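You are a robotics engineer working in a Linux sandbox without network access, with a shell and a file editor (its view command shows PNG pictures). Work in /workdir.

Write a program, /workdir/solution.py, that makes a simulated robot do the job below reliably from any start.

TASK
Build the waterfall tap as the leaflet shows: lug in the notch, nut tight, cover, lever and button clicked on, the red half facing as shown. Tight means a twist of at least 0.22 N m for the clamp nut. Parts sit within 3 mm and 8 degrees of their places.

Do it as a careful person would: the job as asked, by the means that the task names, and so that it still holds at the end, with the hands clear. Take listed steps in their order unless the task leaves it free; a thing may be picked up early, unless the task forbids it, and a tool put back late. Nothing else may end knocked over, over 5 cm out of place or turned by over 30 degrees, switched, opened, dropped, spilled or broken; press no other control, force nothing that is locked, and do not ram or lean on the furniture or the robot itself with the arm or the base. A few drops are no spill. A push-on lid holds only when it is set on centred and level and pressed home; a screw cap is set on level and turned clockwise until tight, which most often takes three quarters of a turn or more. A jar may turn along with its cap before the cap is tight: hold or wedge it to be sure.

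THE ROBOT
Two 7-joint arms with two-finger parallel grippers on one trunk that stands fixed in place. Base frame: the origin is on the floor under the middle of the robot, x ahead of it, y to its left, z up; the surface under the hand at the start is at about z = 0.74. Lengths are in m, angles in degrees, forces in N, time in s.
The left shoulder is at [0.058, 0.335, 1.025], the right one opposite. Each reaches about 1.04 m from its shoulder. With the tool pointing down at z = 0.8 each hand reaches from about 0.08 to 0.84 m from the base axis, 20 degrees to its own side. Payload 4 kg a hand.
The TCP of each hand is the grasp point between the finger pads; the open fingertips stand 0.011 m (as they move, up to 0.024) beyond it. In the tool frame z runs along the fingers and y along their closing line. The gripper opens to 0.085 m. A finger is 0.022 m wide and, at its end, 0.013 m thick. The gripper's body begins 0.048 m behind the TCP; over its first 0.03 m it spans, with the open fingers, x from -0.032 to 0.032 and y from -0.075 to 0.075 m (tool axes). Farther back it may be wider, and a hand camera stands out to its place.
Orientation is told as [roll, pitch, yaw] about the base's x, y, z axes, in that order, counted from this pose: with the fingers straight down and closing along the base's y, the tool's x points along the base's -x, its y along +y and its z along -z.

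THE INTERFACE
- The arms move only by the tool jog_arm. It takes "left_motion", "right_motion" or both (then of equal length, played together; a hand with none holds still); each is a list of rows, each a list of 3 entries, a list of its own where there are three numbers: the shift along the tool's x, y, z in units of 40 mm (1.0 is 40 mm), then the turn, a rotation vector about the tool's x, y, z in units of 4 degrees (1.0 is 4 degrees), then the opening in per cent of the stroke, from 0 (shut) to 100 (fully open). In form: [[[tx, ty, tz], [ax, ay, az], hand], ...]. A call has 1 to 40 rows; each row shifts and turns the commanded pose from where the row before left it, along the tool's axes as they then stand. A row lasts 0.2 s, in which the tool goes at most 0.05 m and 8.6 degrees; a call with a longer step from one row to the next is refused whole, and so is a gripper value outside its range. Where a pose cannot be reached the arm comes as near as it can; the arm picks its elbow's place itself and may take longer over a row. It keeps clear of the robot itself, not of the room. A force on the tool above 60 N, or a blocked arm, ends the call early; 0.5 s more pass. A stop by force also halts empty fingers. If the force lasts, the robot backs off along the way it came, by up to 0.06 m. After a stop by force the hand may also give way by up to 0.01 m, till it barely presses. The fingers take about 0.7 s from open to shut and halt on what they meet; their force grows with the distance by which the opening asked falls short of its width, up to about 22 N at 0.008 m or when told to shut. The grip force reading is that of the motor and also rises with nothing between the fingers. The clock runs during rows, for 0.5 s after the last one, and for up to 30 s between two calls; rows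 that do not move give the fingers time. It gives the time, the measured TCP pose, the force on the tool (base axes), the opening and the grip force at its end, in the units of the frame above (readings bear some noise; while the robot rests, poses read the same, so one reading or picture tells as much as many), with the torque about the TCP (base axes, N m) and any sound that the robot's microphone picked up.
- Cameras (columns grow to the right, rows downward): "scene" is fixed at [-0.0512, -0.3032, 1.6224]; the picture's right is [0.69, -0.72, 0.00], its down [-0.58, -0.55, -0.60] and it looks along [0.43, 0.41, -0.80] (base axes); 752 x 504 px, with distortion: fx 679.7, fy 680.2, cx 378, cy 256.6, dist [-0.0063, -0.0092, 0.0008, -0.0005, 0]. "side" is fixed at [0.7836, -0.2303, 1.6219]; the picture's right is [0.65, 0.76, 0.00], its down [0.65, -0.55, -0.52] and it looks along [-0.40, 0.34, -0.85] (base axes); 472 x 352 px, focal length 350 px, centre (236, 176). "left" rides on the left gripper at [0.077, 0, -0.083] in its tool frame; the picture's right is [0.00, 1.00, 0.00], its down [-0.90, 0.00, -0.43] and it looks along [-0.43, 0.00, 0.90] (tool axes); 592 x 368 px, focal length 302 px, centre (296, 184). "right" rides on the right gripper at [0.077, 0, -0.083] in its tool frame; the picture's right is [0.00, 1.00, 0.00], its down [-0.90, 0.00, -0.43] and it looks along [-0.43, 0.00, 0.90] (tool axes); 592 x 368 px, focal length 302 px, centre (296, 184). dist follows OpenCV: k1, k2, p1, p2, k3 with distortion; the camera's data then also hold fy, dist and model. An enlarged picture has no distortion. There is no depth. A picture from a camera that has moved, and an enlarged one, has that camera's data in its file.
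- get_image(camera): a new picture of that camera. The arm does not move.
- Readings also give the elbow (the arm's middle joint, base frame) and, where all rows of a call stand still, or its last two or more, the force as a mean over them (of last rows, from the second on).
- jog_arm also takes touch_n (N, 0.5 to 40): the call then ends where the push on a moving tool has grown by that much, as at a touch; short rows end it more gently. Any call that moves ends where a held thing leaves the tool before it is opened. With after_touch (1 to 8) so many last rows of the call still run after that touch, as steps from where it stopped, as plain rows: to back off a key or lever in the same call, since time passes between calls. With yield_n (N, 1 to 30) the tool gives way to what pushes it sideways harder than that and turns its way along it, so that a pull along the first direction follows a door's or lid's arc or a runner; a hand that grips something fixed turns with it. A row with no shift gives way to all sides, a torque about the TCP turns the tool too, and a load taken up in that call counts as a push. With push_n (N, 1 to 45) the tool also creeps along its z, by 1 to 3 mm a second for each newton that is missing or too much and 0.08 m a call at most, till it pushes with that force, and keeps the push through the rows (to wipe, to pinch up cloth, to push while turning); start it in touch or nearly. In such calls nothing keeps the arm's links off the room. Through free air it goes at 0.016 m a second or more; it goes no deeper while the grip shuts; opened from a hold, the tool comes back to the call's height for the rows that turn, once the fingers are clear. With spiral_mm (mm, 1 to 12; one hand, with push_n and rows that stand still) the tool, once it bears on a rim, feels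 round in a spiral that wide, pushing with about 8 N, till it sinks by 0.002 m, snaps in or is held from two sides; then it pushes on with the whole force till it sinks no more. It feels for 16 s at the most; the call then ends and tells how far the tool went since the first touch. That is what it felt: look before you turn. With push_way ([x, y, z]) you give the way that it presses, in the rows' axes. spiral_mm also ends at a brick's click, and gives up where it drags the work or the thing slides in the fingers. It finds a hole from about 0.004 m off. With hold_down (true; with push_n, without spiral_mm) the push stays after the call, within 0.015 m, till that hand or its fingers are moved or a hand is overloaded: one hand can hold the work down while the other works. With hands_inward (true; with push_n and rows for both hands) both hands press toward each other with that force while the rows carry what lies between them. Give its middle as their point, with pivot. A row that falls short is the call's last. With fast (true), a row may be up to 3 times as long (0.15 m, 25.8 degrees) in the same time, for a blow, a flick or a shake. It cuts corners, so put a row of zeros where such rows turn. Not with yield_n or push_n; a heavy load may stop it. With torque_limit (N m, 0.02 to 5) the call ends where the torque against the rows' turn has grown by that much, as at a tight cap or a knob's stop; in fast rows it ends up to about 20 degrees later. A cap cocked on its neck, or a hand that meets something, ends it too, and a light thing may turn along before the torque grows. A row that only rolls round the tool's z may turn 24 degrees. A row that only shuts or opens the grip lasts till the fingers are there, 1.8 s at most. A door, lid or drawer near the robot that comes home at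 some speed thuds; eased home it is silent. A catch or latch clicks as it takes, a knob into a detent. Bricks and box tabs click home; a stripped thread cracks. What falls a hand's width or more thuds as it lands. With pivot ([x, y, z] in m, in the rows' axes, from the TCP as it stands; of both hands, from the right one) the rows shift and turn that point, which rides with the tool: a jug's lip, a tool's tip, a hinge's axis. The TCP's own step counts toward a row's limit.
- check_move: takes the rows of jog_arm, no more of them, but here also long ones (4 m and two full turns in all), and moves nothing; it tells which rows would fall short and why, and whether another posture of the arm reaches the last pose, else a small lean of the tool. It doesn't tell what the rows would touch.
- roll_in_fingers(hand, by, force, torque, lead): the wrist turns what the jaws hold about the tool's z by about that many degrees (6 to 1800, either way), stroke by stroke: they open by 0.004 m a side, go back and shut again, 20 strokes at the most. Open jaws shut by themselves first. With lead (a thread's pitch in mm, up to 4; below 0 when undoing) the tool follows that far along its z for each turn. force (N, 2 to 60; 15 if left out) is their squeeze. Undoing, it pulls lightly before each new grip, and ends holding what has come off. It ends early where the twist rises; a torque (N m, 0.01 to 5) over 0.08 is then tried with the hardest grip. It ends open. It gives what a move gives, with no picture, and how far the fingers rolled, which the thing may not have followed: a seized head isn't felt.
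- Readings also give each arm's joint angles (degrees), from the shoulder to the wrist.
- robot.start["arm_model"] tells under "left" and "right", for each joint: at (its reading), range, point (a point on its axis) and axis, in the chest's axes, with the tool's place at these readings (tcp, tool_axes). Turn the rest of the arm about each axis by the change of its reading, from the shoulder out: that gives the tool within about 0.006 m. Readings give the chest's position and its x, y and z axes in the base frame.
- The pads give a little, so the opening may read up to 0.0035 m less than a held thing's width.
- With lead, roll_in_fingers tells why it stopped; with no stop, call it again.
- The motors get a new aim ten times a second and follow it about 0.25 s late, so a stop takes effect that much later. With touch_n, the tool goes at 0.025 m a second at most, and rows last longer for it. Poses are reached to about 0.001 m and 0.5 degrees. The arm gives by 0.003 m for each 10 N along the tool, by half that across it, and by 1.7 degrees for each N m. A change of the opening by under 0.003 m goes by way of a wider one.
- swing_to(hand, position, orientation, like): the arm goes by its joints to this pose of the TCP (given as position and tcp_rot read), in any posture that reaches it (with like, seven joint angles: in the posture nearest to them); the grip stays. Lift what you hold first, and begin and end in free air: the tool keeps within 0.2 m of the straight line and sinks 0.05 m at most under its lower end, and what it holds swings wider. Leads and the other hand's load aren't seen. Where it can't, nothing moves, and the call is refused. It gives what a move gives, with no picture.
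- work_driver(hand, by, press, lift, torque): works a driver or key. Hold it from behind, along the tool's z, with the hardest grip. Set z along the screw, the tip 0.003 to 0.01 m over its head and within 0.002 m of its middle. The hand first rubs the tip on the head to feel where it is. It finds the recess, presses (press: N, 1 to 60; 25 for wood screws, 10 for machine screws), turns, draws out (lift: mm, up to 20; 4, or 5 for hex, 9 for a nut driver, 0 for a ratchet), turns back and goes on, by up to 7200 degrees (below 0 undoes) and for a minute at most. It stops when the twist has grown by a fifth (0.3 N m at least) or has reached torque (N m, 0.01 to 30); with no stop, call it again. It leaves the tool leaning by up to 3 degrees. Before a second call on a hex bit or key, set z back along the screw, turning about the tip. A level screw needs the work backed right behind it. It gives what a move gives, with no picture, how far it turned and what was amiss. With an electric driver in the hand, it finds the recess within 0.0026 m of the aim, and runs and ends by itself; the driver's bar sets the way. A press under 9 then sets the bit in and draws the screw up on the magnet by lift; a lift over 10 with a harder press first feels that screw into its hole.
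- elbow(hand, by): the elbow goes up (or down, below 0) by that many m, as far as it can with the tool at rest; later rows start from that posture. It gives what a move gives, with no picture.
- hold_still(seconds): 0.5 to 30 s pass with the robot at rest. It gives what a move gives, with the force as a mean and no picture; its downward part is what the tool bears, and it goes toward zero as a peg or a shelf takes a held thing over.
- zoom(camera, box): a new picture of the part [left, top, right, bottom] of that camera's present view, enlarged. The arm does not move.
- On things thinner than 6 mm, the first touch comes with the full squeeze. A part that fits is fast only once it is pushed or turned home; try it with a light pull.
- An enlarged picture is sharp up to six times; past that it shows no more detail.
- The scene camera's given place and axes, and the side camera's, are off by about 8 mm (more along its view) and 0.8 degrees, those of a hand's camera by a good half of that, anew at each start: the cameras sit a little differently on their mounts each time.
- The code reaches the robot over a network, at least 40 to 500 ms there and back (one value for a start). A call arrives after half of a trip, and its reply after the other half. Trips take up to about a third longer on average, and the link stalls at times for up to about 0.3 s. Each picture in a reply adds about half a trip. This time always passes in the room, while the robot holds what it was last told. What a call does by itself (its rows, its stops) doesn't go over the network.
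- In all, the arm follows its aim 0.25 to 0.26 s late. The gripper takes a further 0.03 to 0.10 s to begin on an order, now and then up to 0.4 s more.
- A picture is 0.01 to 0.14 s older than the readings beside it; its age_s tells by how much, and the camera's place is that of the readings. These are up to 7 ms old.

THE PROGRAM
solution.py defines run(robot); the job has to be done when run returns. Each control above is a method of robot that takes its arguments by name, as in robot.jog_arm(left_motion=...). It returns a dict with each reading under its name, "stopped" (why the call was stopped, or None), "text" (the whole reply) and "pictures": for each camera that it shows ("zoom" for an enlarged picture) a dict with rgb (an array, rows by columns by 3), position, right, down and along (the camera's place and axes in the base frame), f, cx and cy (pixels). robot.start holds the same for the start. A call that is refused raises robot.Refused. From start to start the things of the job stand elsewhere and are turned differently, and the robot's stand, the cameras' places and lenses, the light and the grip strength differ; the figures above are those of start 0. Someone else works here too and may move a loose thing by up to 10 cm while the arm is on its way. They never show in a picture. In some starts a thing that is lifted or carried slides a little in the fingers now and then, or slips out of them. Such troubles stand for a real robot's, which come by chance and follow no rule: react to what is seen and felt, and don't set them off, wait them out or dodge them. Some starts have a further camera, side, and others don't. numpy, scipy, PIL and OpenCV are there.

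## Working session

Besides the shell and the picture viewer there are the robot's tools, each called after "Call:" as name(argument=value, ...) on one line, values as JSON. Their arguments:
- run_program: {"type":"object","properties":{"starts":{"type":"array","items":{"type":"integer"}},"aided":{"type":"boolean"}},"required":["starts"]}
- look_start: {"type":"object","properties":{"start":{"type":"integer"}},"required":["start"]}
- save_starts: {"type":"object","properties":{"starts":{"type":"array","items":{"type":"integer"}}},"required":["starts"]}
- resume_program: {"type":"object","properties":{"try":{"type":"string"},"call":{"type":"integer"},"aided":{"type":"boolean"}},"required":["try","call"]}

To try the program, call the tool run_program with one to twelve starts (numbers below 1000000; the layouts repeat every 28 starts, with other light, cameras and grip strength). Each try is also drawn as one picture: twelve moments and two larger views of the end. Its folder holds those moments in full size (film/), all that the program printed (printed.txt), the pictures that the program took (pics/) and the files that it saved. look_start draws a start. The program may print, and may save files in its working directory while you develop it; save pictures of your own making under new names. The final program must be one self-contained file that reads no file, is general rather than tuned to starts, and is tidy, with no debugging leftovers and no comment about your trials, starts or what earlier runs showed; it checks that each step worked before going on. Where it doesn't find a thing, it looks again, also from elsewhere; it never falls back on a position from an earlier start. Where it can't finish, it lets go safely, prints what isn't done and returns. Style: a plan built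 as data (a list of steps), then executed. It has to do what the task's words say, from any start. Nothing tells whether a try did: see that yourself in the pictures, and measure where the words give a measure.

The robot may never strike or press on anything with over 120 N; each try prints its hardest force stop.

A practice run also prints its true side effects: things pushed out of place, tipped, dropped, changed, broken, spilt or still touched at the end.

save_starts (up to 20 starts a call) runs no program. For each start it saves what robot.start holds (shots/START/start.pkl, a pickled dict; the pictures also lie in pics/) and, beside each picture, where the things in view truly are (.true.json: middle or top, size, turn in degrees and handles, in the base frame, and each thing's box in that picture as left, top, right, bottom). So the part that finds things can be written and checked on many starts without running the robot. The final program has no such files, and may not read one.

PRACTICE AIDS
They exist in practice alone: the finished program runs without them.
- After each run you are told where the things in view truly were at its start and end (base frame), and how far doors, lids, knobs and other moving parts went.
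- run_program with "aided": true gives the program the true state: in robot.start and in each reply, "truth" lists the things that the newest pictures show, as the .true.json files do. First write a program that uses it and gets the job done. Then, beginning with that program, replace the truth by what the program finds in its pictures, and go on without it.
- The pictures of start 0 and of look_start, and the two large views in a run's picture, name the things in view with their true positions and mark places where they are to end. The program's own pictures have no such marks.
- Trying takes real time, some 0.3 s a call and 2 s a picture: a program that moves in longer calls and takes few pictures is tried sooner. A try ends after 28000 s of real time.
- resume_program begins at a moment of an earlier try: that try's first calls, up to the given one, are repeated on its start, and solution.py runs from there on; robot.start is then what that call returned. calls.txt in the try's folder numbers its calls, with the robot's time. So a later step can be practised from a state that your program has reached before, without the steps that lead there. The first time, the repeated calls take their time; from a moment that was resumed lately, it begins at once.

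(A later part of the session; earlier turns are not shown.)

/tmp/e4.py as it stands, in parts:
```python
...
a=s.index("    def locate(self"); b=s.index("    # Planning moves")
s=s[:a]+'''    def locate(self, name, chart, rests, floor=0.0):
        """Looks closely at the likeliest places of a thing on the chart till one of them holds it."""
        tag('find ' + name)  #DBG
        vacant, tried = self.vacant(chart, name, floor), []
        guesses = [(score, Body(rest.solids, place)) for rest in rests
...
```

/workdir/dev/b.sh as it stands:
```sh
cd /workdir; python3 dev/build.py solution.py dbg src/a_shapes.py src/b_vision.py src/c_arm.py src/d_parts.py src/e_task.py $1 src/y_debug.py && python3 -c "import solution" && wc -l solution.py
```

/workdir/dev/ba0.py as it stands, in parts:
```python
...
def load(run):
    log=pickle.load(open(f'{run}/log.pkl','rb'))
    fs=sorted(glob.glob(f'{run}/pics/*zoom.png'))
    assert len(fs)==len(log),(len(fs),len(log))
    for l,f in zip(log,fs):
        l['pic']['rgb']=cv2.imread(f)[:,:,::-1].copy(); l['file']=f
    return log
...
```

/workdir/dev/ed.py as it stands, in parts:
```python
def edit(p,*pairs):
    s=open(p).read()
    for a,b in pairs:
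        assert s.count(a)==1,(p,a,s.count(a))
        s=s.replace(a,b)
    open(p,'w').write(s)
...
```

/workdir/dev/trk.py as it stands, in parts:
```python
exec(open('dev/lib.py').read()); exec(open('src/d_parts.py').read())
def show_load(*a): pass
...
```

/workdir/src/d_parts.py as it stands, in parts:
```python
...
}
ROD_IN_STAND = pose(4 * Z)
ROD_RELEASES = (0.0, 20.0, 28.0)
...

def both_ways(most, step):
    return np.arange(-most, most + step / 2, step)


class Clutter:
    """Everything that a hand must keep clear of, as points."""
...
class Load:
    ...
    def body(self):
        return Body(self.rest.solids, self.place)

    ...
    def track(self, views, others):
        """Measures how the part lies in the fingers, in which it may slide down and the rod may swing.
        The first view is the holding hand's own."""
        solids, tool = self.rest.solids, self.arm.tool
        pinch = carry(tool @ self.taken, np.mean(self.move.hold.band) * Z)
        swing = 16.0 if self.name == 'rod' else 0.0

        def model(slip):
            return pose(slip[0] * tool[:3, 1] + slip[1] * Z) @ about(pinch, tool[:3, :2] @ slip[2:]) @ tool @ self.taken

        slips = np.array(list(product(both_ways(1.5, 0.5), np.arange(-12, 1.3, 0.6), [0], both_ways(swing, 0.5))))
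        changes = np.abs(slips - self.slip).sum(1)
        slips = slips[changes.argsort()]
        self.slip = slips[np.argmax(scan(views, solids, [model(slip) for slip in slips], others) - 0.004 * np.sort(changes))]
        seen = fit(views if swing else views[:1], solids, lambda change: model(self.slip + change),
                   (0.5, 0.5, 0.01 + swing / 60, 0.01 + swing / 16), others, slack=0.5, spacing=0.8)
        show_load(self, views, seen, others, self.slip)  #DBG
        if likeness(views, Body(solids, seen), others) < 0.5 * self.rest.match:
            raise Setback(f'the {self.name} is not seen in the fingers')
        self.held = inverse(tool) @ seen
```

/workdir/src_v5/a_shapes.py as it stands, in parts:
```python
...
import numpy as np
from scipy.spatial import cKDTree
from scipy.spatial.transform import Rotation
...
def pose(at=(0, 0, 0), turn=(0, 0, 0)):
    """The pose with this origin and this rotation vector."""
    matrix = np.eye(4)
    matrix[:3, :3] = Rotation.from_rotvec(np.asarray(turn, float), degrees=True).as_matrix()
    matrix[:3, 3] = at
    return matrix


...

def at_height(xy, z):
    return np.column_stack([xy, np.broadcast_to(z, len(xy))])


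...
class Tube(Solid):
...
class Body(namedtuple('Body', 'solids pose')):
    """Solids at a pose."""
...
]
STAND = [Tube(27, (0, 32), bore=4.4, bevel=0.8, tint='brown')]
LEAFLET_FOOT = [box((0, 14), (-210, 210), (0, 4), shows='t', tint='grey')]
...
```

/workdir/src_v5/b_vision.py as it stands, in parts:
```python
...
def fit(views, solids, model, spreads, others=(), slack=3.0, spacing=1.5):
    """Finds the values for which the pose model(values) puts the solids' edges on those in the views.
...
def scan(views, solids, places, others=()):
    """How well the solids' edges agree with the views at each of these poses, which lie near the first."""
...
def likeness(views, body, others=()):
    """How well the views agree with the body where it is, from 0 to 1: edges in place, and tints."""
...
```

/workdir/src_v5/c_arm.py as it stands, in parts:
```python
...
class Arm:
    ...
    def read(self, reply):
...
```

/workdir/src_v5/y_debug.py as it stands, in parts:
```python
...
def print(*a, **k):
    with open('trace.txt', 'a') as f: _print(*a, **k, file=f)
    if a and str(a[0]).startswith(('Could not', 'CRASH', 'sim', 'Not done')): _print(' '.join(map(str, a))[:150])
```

```bash
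awk '/^cartridge$/{f=1}f' /tmp/t10.txt | cut -c1-130
```

```text
cartridge
   025_start14 err -1 best [-2 -2 -2] gain [1.2 1.1 1.2] curve [57 58 62 70 75 77 77 74 69 60 58 55 50]
   026_start17 err -1 best [2 8 2] gain [0.6 3.5 1.2] curve [46 47 54 57 61 61 61 60 55 50 47 43 41]
   026_start19 err 0 best [ 2  2 -4] gain [0.6 0.2 1.3] curve [54 55 56 60 64 67 67 67 63 52 48 46 44]
   026_start20 err 2 best [-2  0  0] gain [0.8 0.  0. ] curve [45 46 49 52 55 58 58 58 56 53 50 48 46]
   026_start21 err -1 best [  2 -12 -10] gain [0.1 5.  2.4] curve [52 52 53 54 56 57 57 56 55 55 54 52 51]
   026_start22 err 1 best [2 4 4] gain [0.2 2.5 1. ] curve [43 45 47 51 57 62 65 65 65 61 52 49 48]
   026_start23 err 0 best [2 0 0] gain [0.7 0.  0. ] curve [40 44 49 53 56 64 67 66 62 59 57 54 53]
   026_start24 err 0 best [ 0 -2  0] gain [0.  0.3 0. ] curve [48 52 54 58 64 70 75 75 72 64 62 57 55]
   026_start25 err 1 best [2 0 2] gain [1.  0.  0.3] curve [61 62 64 68 71 75 77 76 74 69 65 62 51]
   026_start26 err -1 best [-2 -2 -2] gain [2.  1.5 1.8] curve [62 64 67 71 78 81 80 78 71 64 61 57 52]
   026_start27 err 3 best [-2 -6 -4] gain [1.4 2.2 2. ] curve [52 55 59 62 64 65 63 60 59 54 52 51 51]
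   028_start0 err 7 best [ -8 -10 -10] gain [2.4 8.1 5.6] curve [56 56 59 64 67 67 64 63 59 55 53 48 47]
   028_start1 err -1 best [4 4 4] gain [0.7 0.2 0.4] curve [47 49 50 52 54 54 54 55 53 53 51 49 48]
   028_start3 err 1 best [ 2 -4  2] gain [0.4 1.6 0.4] curve [59 61 64 66 70 74 75 75 72 69 63 60 53]
   028_start4 err 2 best [-2 22 -2] gain [1.9 1.6 1.7] curve [53 54 56 58 59 63 62 62 59 56 55 53 52]
   028_start5 err 0 best [-6 -2 -6] gain [1.2 0.4 0.8] curve [47 49 52 55 62 63 62 60 56 51 47 44 41]
   028_start6 err -1 best [-2 12  4] gain [1.  7.4 2. ] curve [56 56 61 63 66 71 71 68 62 55 52 47 43]
   028_start7 err 0 best [0 2 0] gain [0.  2.3 0. ] curve [48 51 52 56 59 66 69 64 57 53 51 47 46]
   028_start20 err 2 best [-4 -4 -4] gain [1.1 2.6 2.7] curve [45 47 50 54 56 59 58 59 55 54 50 48 46]
   028_start26 err 0 best [-2  0  0] gain [0.4 0.  0. ] curve [63 64 68 73 78 81 80 78 71 64 61 58 53]
   031_start114 err 2 best [-2 -4 -4] gain [0.  2.9 2.3] curve [55 57 59 60 61 64 64 63 60 59 56 54 51]
   031_start120 err 1 best [2 4 4] gain [0.1 0.7 1.9] curve [53 54 57 59 64 66 67 67 65 61 58 49 47]
   031_start121 err 1 best [0 2 2] gain [0.  0.7 1.1] curve [42 44 48 53 53 56 56 56 53 49 45 44 43]
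   031_start122 err 1 best [ 2 -6  0] gain [0.1 0.1 0. ] curve [43 44 45 46 52 54 56 55 53 50 49 45 38]
   031_start123 err 1 best [-4 -4 -4] gain [3.3 1.5 2.5] curve [62 64 68 71 77 79 76 71 64 58 53 50 47]
   031_start124 err -2 best [0 0 0] gain [0. 0. 0.] curve [59 60 62 65 70 71 73 72 70 65 62 60 59]
   031_start125 err -1 best [-4  6  6] gain [1.6 6.  5.2] curve [52 53 55 57 58 60 58 58 57 56 54 53 51]
   031_start126 err 0 best [-2 -2 -2] gain [1.4 1.2 1.2] curve [56 57 59 63 73 74 74 71 67 59 54 52 48]
   031_start127 err -1 best [ 2  0 -2] gain [0.1 0.  0. ] curve [48 50 52 55 59 61 62 62 60 58 53 50 48]
   031_start128 err -1 best [ 0 -4 -4] gain [0.  1.3 0.3] curve [53 55 57 60 61 63 64 63 59 56 54 54 52]
   031_start129 err -1 best [ 0 -2 -2] gain [0.  0.4 0.1] curve [63 63 66 67 70 72 74 69 62 58 53 49 46]
   031_start130 err 0 best [0 2 2] gain [0.  1.  0.3] curve [56 56 58 61 62 64 66 64 63 61 59 57 55]
lever
   025_start14 err 0 best [ 0 -2 -2] gain [ 0.  10.2  4. ] curve [56 56 58 59 55 60 65 62 62 60 58 59 59]
   026_start17 err 0 best [ 0 -2  0] gain [0.  2.5 0. ] curve [58 58 58 59 59 64 67 65 60 59 58 58 55]
   026_start19 err 0 best [ 0 -2 -2] gain [0.  4.  0.7] curve [46 42 45 45 46 52 56 53 48 49 52 48 49]
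   026_start20 err 0 best [0 0 0] gain [0. 0. 0.] curve [46 46 46 48 48 52 70 61 53 56 50 55 55]
   026_start21 err -1 best [0 2 0] gain [0. 2. 0.] curve [50 47 48 49 50 59 67 48 44 46 45 45 43]
   026_start22 err 0 best [ 0 -2 -2] gain [0.  1.8 0.2] curve [52 53 54 55 55 57 59 57 55 54 53 53 53]
   026_start23 err 0 best [ 0 -4  0] gain [0.  1.4 0. ] curve [53 52 52 53 53 53 54 53 52 52 52 51 52]
   026_start24 err 0 best [ 0 -2  0] gain [0.  2.1 0. ] curve [56 56 54 55 56 68 75 55 52 50 53 53 48]
   026_start25 err 0 best [ 0 -2  0] gain [0.  4.4 0. ] curve [54 57 53 54 57 64 72 52 49 47 46 48 45]
   026_start26 err 0 best [-2  6 -2] gain [0.8 3.6 1.5] curve [66 65 65 63 66 68 70 67 64 61 61 61 62]
   026_start27 err 1 best [-4 -4 -4] gain [ 1.3 13.4  7. ] curve [58 59 61 63 57 65 64 62 62 62 62 61 63]
   028_start0 err 1 best [ 0 -4 -4] gain [ 0.  32.2 12.3] curve [55 57 55 57 59 64 65 62 58 56 56 56 55]
   028_start1 err -1 best [ 0 -2  0] gain [0.  2.3 0. ] curve [57 55 50 51 56 62 73 55 51 48 47 50 48]
   028_start3 err 0 best [2 0 0] gain [0.5 0.  0. ] curve [57 56 56 56 59 65 69 67 62 62 62 60 58]
   028_start4 err 0 best [ 0 14  0] gain [0.  0.1 0. ] curve [59 59 58 58 61 62 65 57 55 53 55 54 54]
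   028_start5 err 0 best [-2 -2 -2] gain [1.4 5.6 3.4] curve [52 53 54 53 52 56 55 54 52 52 51 51 51]
   028_start6 err 1 best [-6 12 -6] gain [1.7 0.  0.6] curve [63 63 63 61 61 62 62 60 60 60 60 61 60]
   028_start7 err -2 best [0 2 0] gain [0.  0.5 0. ] curve [47 45 45 45 45 44 58 55 50 47 48 48 48]
   028_start20 err 0 best [0 0 0] gain [0. 0. 0.] curve [45 45 47 49 50 51 70 60 54 53 50 54 53]
   028_start26 err 0 best [  2 -16   2] gain [3.  0.9 1.8] curve [69 68 67 67 67 68 70 67 67 66 64 67 68]
   031_start114 err -2 best [2 2 2] gain [3.  4.1 3.5] curve [63 64 64 65 66 66 66 66 64 65 65 64 63]
   031_start120 err -1 best [ 2 -2 -2] gain [2.3 5.9 2.7] curve [48 48 50 49 50 50 53 53 51 49 50 54 54]
   031_start121 err 1 best [-2  6 -2] gain [0.6 2.2 0.5] curve [45 45 44 45 47 48 50 44 43 43 43 42 41]
   031_start122 err 0 best [-4  0  0] gain [0.2 0.  0. ] curve [45 45 46 48 49 52 52 50 50 48 46 47 46]
   031_start123 err 0 best [  0 -14   0] gain [0.  1.9 0. ] curve [60 60 59 61 62 63 72 68 58 56 56 54 55]
   031_start124 err 1 best [0 0 0] gain [0. 0. 0.] curve [59 57 56 57 57 59 62 60 56 56 55 59 59]
   031_start125 err -1 best [-2 -2 -2] gain [1.5 2.7 2.1] curve [47 48 49 48 48 50 52 49 47 47 45 45 46]
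   031_start126 err -1 best [0 0 0] gain [0. 0. 0.] curve [64 63 62 63 64 65 67 67 67 67 65 66 65]
   031_start127 err 0 best [ 0 -2  0] gain [0.  1.3 0. ] curve [53 54 53 54 57 62 64 62 59 54 56 55 51]
   031_start128 err 1 best [ 0 -2 -2] gain [0.  1.5 0.2] curve [58 60 61 60 60 64 65 57 56 52 51 50 54]
   031_start129 err 0 best [-2 -2 -2] gain [0.3 4.  1.9] curve [51 50 49 49 51 58 64 60 55 51 50 51 50]
   031_start130 err 0 best [-4  0  0] gain [1.5 0.  0. ] curve [62 61 63 61 63 67 65 61 60 59 57 57 57]
button
   025_start14 err 1 best [-6 -2 -2] gain [2.5 0.3 0.2] curve [65 66 70 74 80 80 78 81 77 72 66 66 63]
   026_start17 err 0 best [ 2 -6 -6] gain [1.4 6.2 2.7] curve [68 70 72 77 82 82 83 84 79 75 68 67 66]
   026_start19 err 0 best [-2  8 -2] gain [1.5 5.  1.5] curve [55 57 56 65 72 75 74 74 71 66 58 56 57]
   026_start20 err 0 best [ -8 -24  -8] gain [ 1.6 14.4  6.1] curve [68 69 72 79 85 83 83 83 85 80 74 72 69]
   026_start21 err 0 best [-6  8  6] gain [2.1 4.  2. ] curve [54 54 54 60 63 64 64 65 63 57 52 51 49]
   026_start22 err 1 best [2 2 2] gain [0.9 0.8 0.9] curve [62 63 67 71 76 77 77 77 74 67 63 65 63]
   026_start23 err 0 best [4 8 8] gain [1.3 4.2 2. ] curve [63 66 67 75 79 83 83 84 82 75 71 67 65]
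   026_start24 err 0 best [0 0 0] gain [0. 0. 0.] curve [65 68 69 77 81 84 85 84 80 73 67 65 64]
   026_start25 err 0 best [-2 -4 -2] gain [2.7 3.1 2.3] curve [64 67 69 76 80 84 83 82 81 75 70 68 65]
   026_start27 err 0 best [-4  6 -6] gain [0.6 2.2 1.1] curve [65 66 67 71 78 80 80 80 77 71 67 64 62]
   028_start0 err 3 best [0 2 2] gain [0.  2.7 0.9] curve [65 67 74 80 86 85 86 84 77 71 70 68 67]
   028_start1 err 0 best [-4 -6 -4] gain [2.9 2.1 2.1] curve [59 60 60 66 71 73 70 71 69 65 62 61 60]
   028_start3 err 0 best [ 4 -6 -6] gain [ 1.3 14.1  4. ] curve [66 69 69 76 81 84 84 85 83 77 69 66 66]
   028_start4 err -1 best [-4  8 -4] gain [1.8 0.5 0.4] curve [68 68 72 75 82 86 84 84 84 80 72 71 70]
   028_start5 err 0 best [ 6 -4  6] gain [1.  2.6 2. ] curve [62 64 66 69 76 75 75 75 73 69 67 65 64]
   028_start6 err 0 best [0 2 2] gain [0.  0.3 0.1] curve [62 65 70 72 77 76 79 78 75 69 66 65 62]
   028_start7 err 0 best [-6 -4 -4] gain [1.3 1.6 1.2] curve [64 66 70 75 85 85 84 84 81 75 69 67 65]
   028_start20 err 1 best [  6 -24  -8] gain [ 0.7 11.6  4.5] curve [65 67 71 75 81 81 81 80 78 71 67 66 64]
   028_start26 err -1 best [ 4 -6  4] gain [0.4 1.5 0.8] curve [65 67 68 72 78 77 81 81 80 73 68 67 66]
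   031_start114 err 1 best [-6  2  2] gain [2.1 0.1 0.5] curve [65 67 70 75 82 81 81 82 78 74 70 65 65]
   031_start120 err 0 best [-4 12  6] gain [1.6 6.2 2.2] curve [61 63 68 74 78 82 80 79 80 73 68 64 64]
   031_start121 err 19 best [-18 -18 -18] gain [20.5 19.1 19.9] curve [82 85 84 79 74 68 65 63 62 59 61 59 58]
   031_start122 err 0 best [ 4 20  4] gain [4.4 2.9 3. ] curve [61 65 67 73 79 81 78 83 78 73 68 65 63]
   031_start123 err 0 best [-4 18  6] gain [1.8 6.7 2.4] curve [59 62 62 66 71 74 73 73 71 65 61 60 60]
   031_start124 err -1 best [-2 -6  0] gain [0.1 0.8 0. ] curve [68 68 69 79 84 87 87 87 86 82 74 72 69]
   031_start125 err 0 best [4 0 2] gain [1.2 0.  0.4] curve [57 60 61 68 73 75 75 76 74 70 64 61 60]
   031_start126 err 0 best [-6 -2 -2] gain [0.3 2.6 1.5] curve [64 65 70 74 80 80 81 81 76 72 68 67 63]
   031_start127 err 1 best [ -6 -10  -6] gain [2.3 2.2 2. ] curve [68 68 72 77 83 84 82 84 80 76 70 67 65]
   031_start128 err 1 best [ 2 20  2] gain [1.2 1.8 1.6] curve [64 66 67 74 81 84 83 84 78 72 67 65 63]
   031_start129 err 0 best [ 0 -6  2] gain [0.  4.  0.9] curve [67 69 71 77 81 83 85 83 81 76 70 66 63]
   031_start130 err 0 best [-4 -4 -4] gain [1.  0.5 0.7] curve [65 66 69 75 82 86 85 86 82 76 69 67 65]
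```

```bash
cd /workdir; export OMP_NUM_THREADS=1 OPENBLAS_NUM_THREADS=1; cat > dev/t11.py <<'EOF'
import pickle,numpy as np
from scipy.ndimage import gaussian_filter1d as g
np.set_printoptions(precision=1,suppress=True,linewidth=220)
SL,R=pickle.load(open('/tmp/partscan.pkl','rb')); a=np.arange(-24,25,2)
for name in 'cartridge lever button'.split():
  for sig in (1.5,2.5):
    C=[(seq[0]['olderr'][2],g(seq[0]['spin'][:,0],sig,mode='nearest')) for seq in R if seq and seq[0]['name']==name and seq[0]['spin'] is not None]
    print(name,sig,'resid',np.array([round(e+a[c.argmax()]) for e,c in C]))
    print('    gain at 0',np.sort([100*(c.max()-c[12]) for e,c in C])[-8:],' at 6',np.percentile([100*(c.max()-c[k]) for e,c in C for k in (9,15)],[5,25,50]),' at 10',np.percentile([100*(c.max()-c[k]) for e,c in C for k in (7,17)],[5,25,50]))
EOF
python3 dev/t11.py; grep -n "cover" runs/026_start23/trace.txt | cut -c1-220 | tail -42 | head -30
```

```text
cartridge 1.5 resid [-3 -3  0  2 -1  3  0  2  1 -3 -1  1  1  1  0 -4 -3  0  2 -2  2  3  1  1 -3 -2 -5 -2  1 -1 -3  2]
    gain at 0 [0.4 0.5 0.5 0.6 0.8 1.2 1.8 2.4]  at 6 [0.3 1.1 1.7]  at 10 [1.4 3.5 4.9]
cartridge 2.5 resid [-3 -3 -2  2 -1  3  2  2  1 -3 -1  1 -1  1  2 -2 -3  0  2 -2  0  1  1  1 -3 -2 -3 -2  1 -3 -3  2]
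    gain at 0 [0.4 0.4 0.4 0.5 0.6 0.9 1.2 1.8]  at 6 [0.3 0.9 1.4]  at 10 [1.3 3.  4.1]
lever 1.5 resid [ 2  0  0  0 -1  0  0 -2 -2  0  1  1 -3  0 -2 -2 -1  0  2  0 -2  1 -1 -2  0  1 -1  1  0 -1  0 -2]
    gain at 0 [0.2 0.2 0.4 0.4 0.5 0.5 0.5 1.3]  at 6 [0.9 1.5 3. ]  at 10 [1.8 2.9 5. ]
lever 2.5 resid [  2   0   2   2  -3   0  -2  -2  -2  -2   1   1  -3   0  -2   0 -23   2   2   0  -2  23  -1   0   0   1  -1   3   0  -3   0  -2]
    gain at 0 [0.4 0.4 0.4 0.5 0.5 0.6 0.7 0.8]  at 6 [0.3 0.7 1.5]  at 10 [1.1 1.7 3. ]
button 1.5 resid [-3  2 -2  6  2  1  2  0 -2  0 -1 -4  2 -3  2  0 -2 -1  1 -3 -2 -1  2 -2 -1  2 -2  3  1  0  0]
    gain at 0 [ 0.2  0.2  0.2  0.2  0.3  0.3  0.3 18.3]  at 6 [0.3 0.8 1.4]  at 10 [2.6 4.  5.4]
button 2.5 resid [-1  0  0  2  0  1  0  0  0  0 -1 -2  0 -1  0  0  0 -1  1 -1  0 -3  0  0 -1  2 -2  1  1  0  0]
    gain at 0 [ 0.   0.   0.   0.   0.1  0.1  0.5 17. ]  at 6 [0.9 1.3 1.8]  at 10 [3.2 3.9 5.1]
54:    [692] insert cover l [553.6  14.8 135.2] F[-1.7  0.9  1.8] gap 50.6 | row 10 (left hand): touch | 
55:    [700] insert cover l [553.1  14.9 135.2] F[ 0.2 -1.  -0.1] gap 50.6 | row 3 (left hand): it sank and bears again, or is held from two sides | the left tool went since the first touch: [-0.0006, 0.0002, 0.0]
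56:    [701] insert cover l [553.2  15.  135.2] F[-0.1 -0.1 -0.2] gap 50.6 | row 3 (left hand): touch | 
57:[701]   load cover like [0.61 0.52] gap 50.60 scan [ 0.5  0.  -0. ] shift [0.  0.2 0. ] turn [-0. -0. -0.] true [ 2.4  0.2 31.4] err [0.4 0.6 2. ] yaw 61 tilt 8
58:[701]   insert cover off [ 1.08 -0.08  1.31] click False
59:    [706] insert cover l [553.2  15.  135.2] F[-0.3  0.3  0.9] gap 50.6 | row 6 (left hand): touch | 
60:    [708] insert cover l [553.2  15.  135.1] F[-1.  -0.1  0.9] gap 50.6 | row 10 (left hand): touch | 
61:[711]   load cover like [0.52 0.39] gap 50.20 scan [ 0.5  0.  -0. ] shift [-0.  -0.  -0.1] turn [-0.  0. -0.] true [ 2.8  0.5 31.7] err [0.8 0.9 2.5] yaw 65 tilt 8
62:    [727] insert cover l [553.4  14.9 135.1] F[ 0.7 -0.5  0.2] gap 50.2 | row 13 (left hand): touch | 
63:[727]   load cover like [0.62 0.52] gap 50.20 scan [ 0.5  0.  -0. ] shift [-0.1  0.3 -0.5] turn [-0. -0.  0.] true [ 2.6  0.6 31.3] err [0.6 0.8 2.5] yaw 65 tilt 8
64:[727]   insert cover off [0.29 0.09 1.82] click False
65:    [732] insert cover l [553.5  14.8 135. ] F[-0.3  0.7  1.4] gap 50.2 | row 8 (left hand): touch | 
66:    [734] insert cover l [553.8  14.8 134.8] F[0.3 0.4 1.3] gap 50.2 | row 10 (left hand): touch | 
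67:    [743] insert cover l [553.3  15.2 134.8] F[1.1 0.8 0.3] gap 50.2 | row 3 (left hand): it sank and bears again, or is held from two sides | the left tool went since the first touch: [-0.0004, 0.0003, 0.0001]
68:    [744] insert cover l [553.6  15.2 134.7] F[ 0.  -0.9  0.5] gap 50.2 | row 3 (left hand): touch | 
69:[744]   load cover like [0.6 0.5] gap 50.20 scan [ 0.  0. -0.] shift [-0.1 -0.4 -0.3] turn [-0. -0. -0.] true [ 2.4  0.2 30.9] err [0.5 0.8 2.4] yaw 65 tilt 7
70:[744]   insert cover off [1.15 0.06 1.71] click False
71:    [749] insert cover l [553.6  15.3 134.7] F[ 0.  -0.5  0.1] gap 50.2 | row 6 (left hand): touch | 
72:    [752] insert cover l [553.7  15.1 134.6] F[-1.1 -0.3  0.9] gap 50.2 | row 11 (left hand): touch | 
73:    [760] insert cover l [553.   15.2 134.7] F[ 0.6 -0.3 -0.7] gap 50.2 | row 3 (left hand): it sank and bears again, or is held from two sides | the left tool went since the first touch: [-0.0007, 0.0001, 0.0002]
74:    [761] insert cover l [553.   15.3 134.7] F[-0.9 -0.2  0.7] gap 50.2 | row 3 (left hand): touch | 
75:[761]   load cover like [0.62 0.52] gap 50.20 scan [ 0.  0. -0.] shift [-0.  -0.  -0.1] turn [-0.  0. -0.] true [ 2.4  0.3 30.9] err [0.6 0.8 2.6] yaw 65 tilt 7
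76:[761]   insert cover off [1.29 0.08 1.84] click False
77:    [767] insert cover l [553.   15.3 134.7] F[ 1.2 -0.4  1.2] gap 50.2 | row 8 (left hand): touch | 
78:    [770] insert cover l [553.1  15.3 134.7] F[-1.  -0.4  1. ] gap 50.2 | row 11 (left hand): touch | 
79:[773]   load cover like [0.52 0.44] gap 50.20 scan [ 0.5 -0.6 -0. ] shift [0.1 0.1 0.4] turn [-0.  0. -0.] true [ 2.6  1.1 31. ] err [1.3 0.7 2.3] yaw 65 tilt 7
80:    [788] insert cover l [553.3  15.3 134.7] F[ 1.9 -1.6 -0.6] gap 50.2 | row 13 (left hand): touch | 
81:[788]   load cover like [0.62 0.53] gap 50.20 scan [ 0.5  0.6 -0. ] shift [-0.1  0.1 -0.6] turn [-0. -0.  0.] true [ 2.5  0.6 29.8] err [0.8 1.  1.7] yaw 66 tilt 7
82:[788]   insert cover off [0.47 0.26 2.02] click False
83:    [793] insert cover l [553.4  15.4 134.6] F[ 2.2 -1.7  0.8] gap 50.2 | row 9 (left hand): touch | 
```

```bash
cd /workdir; export OMP_NUM_THREADS=1 OPENBLAS_NUM_THREADS=1; cat > /tmp/e8.py <<'EOF'
exec(open('dev/ed.py').read())
edit('src/a_shapes.py',
("from scipy.spatial import cKDTree","from scipy.ndimage import gaussian_filter1d\nfrom scipy.spatial import cKDTree"),
("STAND = [","BESIDE_ROD = [Tube(6.3, (0, 66), shows='s')]\nSTAND = ["),
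)
open('src/b_vision.py','a').write('''

def spin_of(views, body, others):
    """By how much the views show a body turned about its z; zero unless that is plain."""
    spins = both_ways(44, 2)
    scores = gaussian_filter1d([likeness(views, Body(body.solids, body.pose @ pose(turn=spin * Z)), others) for spin in spins], 2.5)
    return spins[np.argmax(scores + 0.01 * (spins == 0))]
''')
edit('src/a_shapes.py',("def at_height(xy, z):","def both_ways(most, step):\n    return np.arange(-most, most + step / 2, step)\n\n\ndef at_height(xy, z):"))
edit('src/d_parts.py',
("""def both_ways(most, step):
    return np.arange(-most, most + step / 2, step)


""",""),
("""ROD_IN_STAND = ""","""MAY_SWING, MAY_SPIN = ('lever', 'rod'), ('cartridge', 'button')
ROD_IN_STAND = """),
("""in which it may slide down and the rod may swing.""","""in which it may slide down, swing or spin."""),
("""swing = 16.0 if self.name == 'rod' else 0.0""","""swing = 16.0 if self.name in MAY_SWING else 0.0"""),
("""        self.slip = slips[np.argmax(scan(views, solids, [model(slip) for slip in slips], others) - 0.004 * np.sort(changes))]
        seen = fit(views if swing else views[:1], solids,""",
"""        places = [model(slip) for slip in slips]
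        scores = scan(views, solids, places, others) - 0.005 * np.sort(changes)
        if self.name == 'rod':  # Unlike a gap or a glint of its width, the rod has no edges right beside it.
            scores -= 0.4 * scan(views, BESIDE_ROD, places, others)
        self.slip = slips[scores.argmax()]
        if self.name in MAY_SPIN:
            self.taken = self.taken @ pose(turn=spin_of(views[:1], Body(solids, model(self.slip)), others) * Z)
        seen = fit(views if swing else views[:1], solids,"""),
)
EOF
python3 /tmp/e8.py; time python3 dev/trk.py lever,cartridge,button,rod
```

```text
Still running in the background as job /tmp/bash_jobs.1000/d63ecb974e17 (pid 4117).
```

```bash
cat /tmp/bash_jobs.1000/d63ecb974e17/rc; tail -n 120 /tmp/bash_jobs.1000/d63ecb974e17/stdout; tail -5 /tmp/bash_jobs.1000/d63ecb974e17/stderr
```

```text
cat: /tmp/bash_jobs.1000/d63ecb974e17/rc: No such file or directory
```

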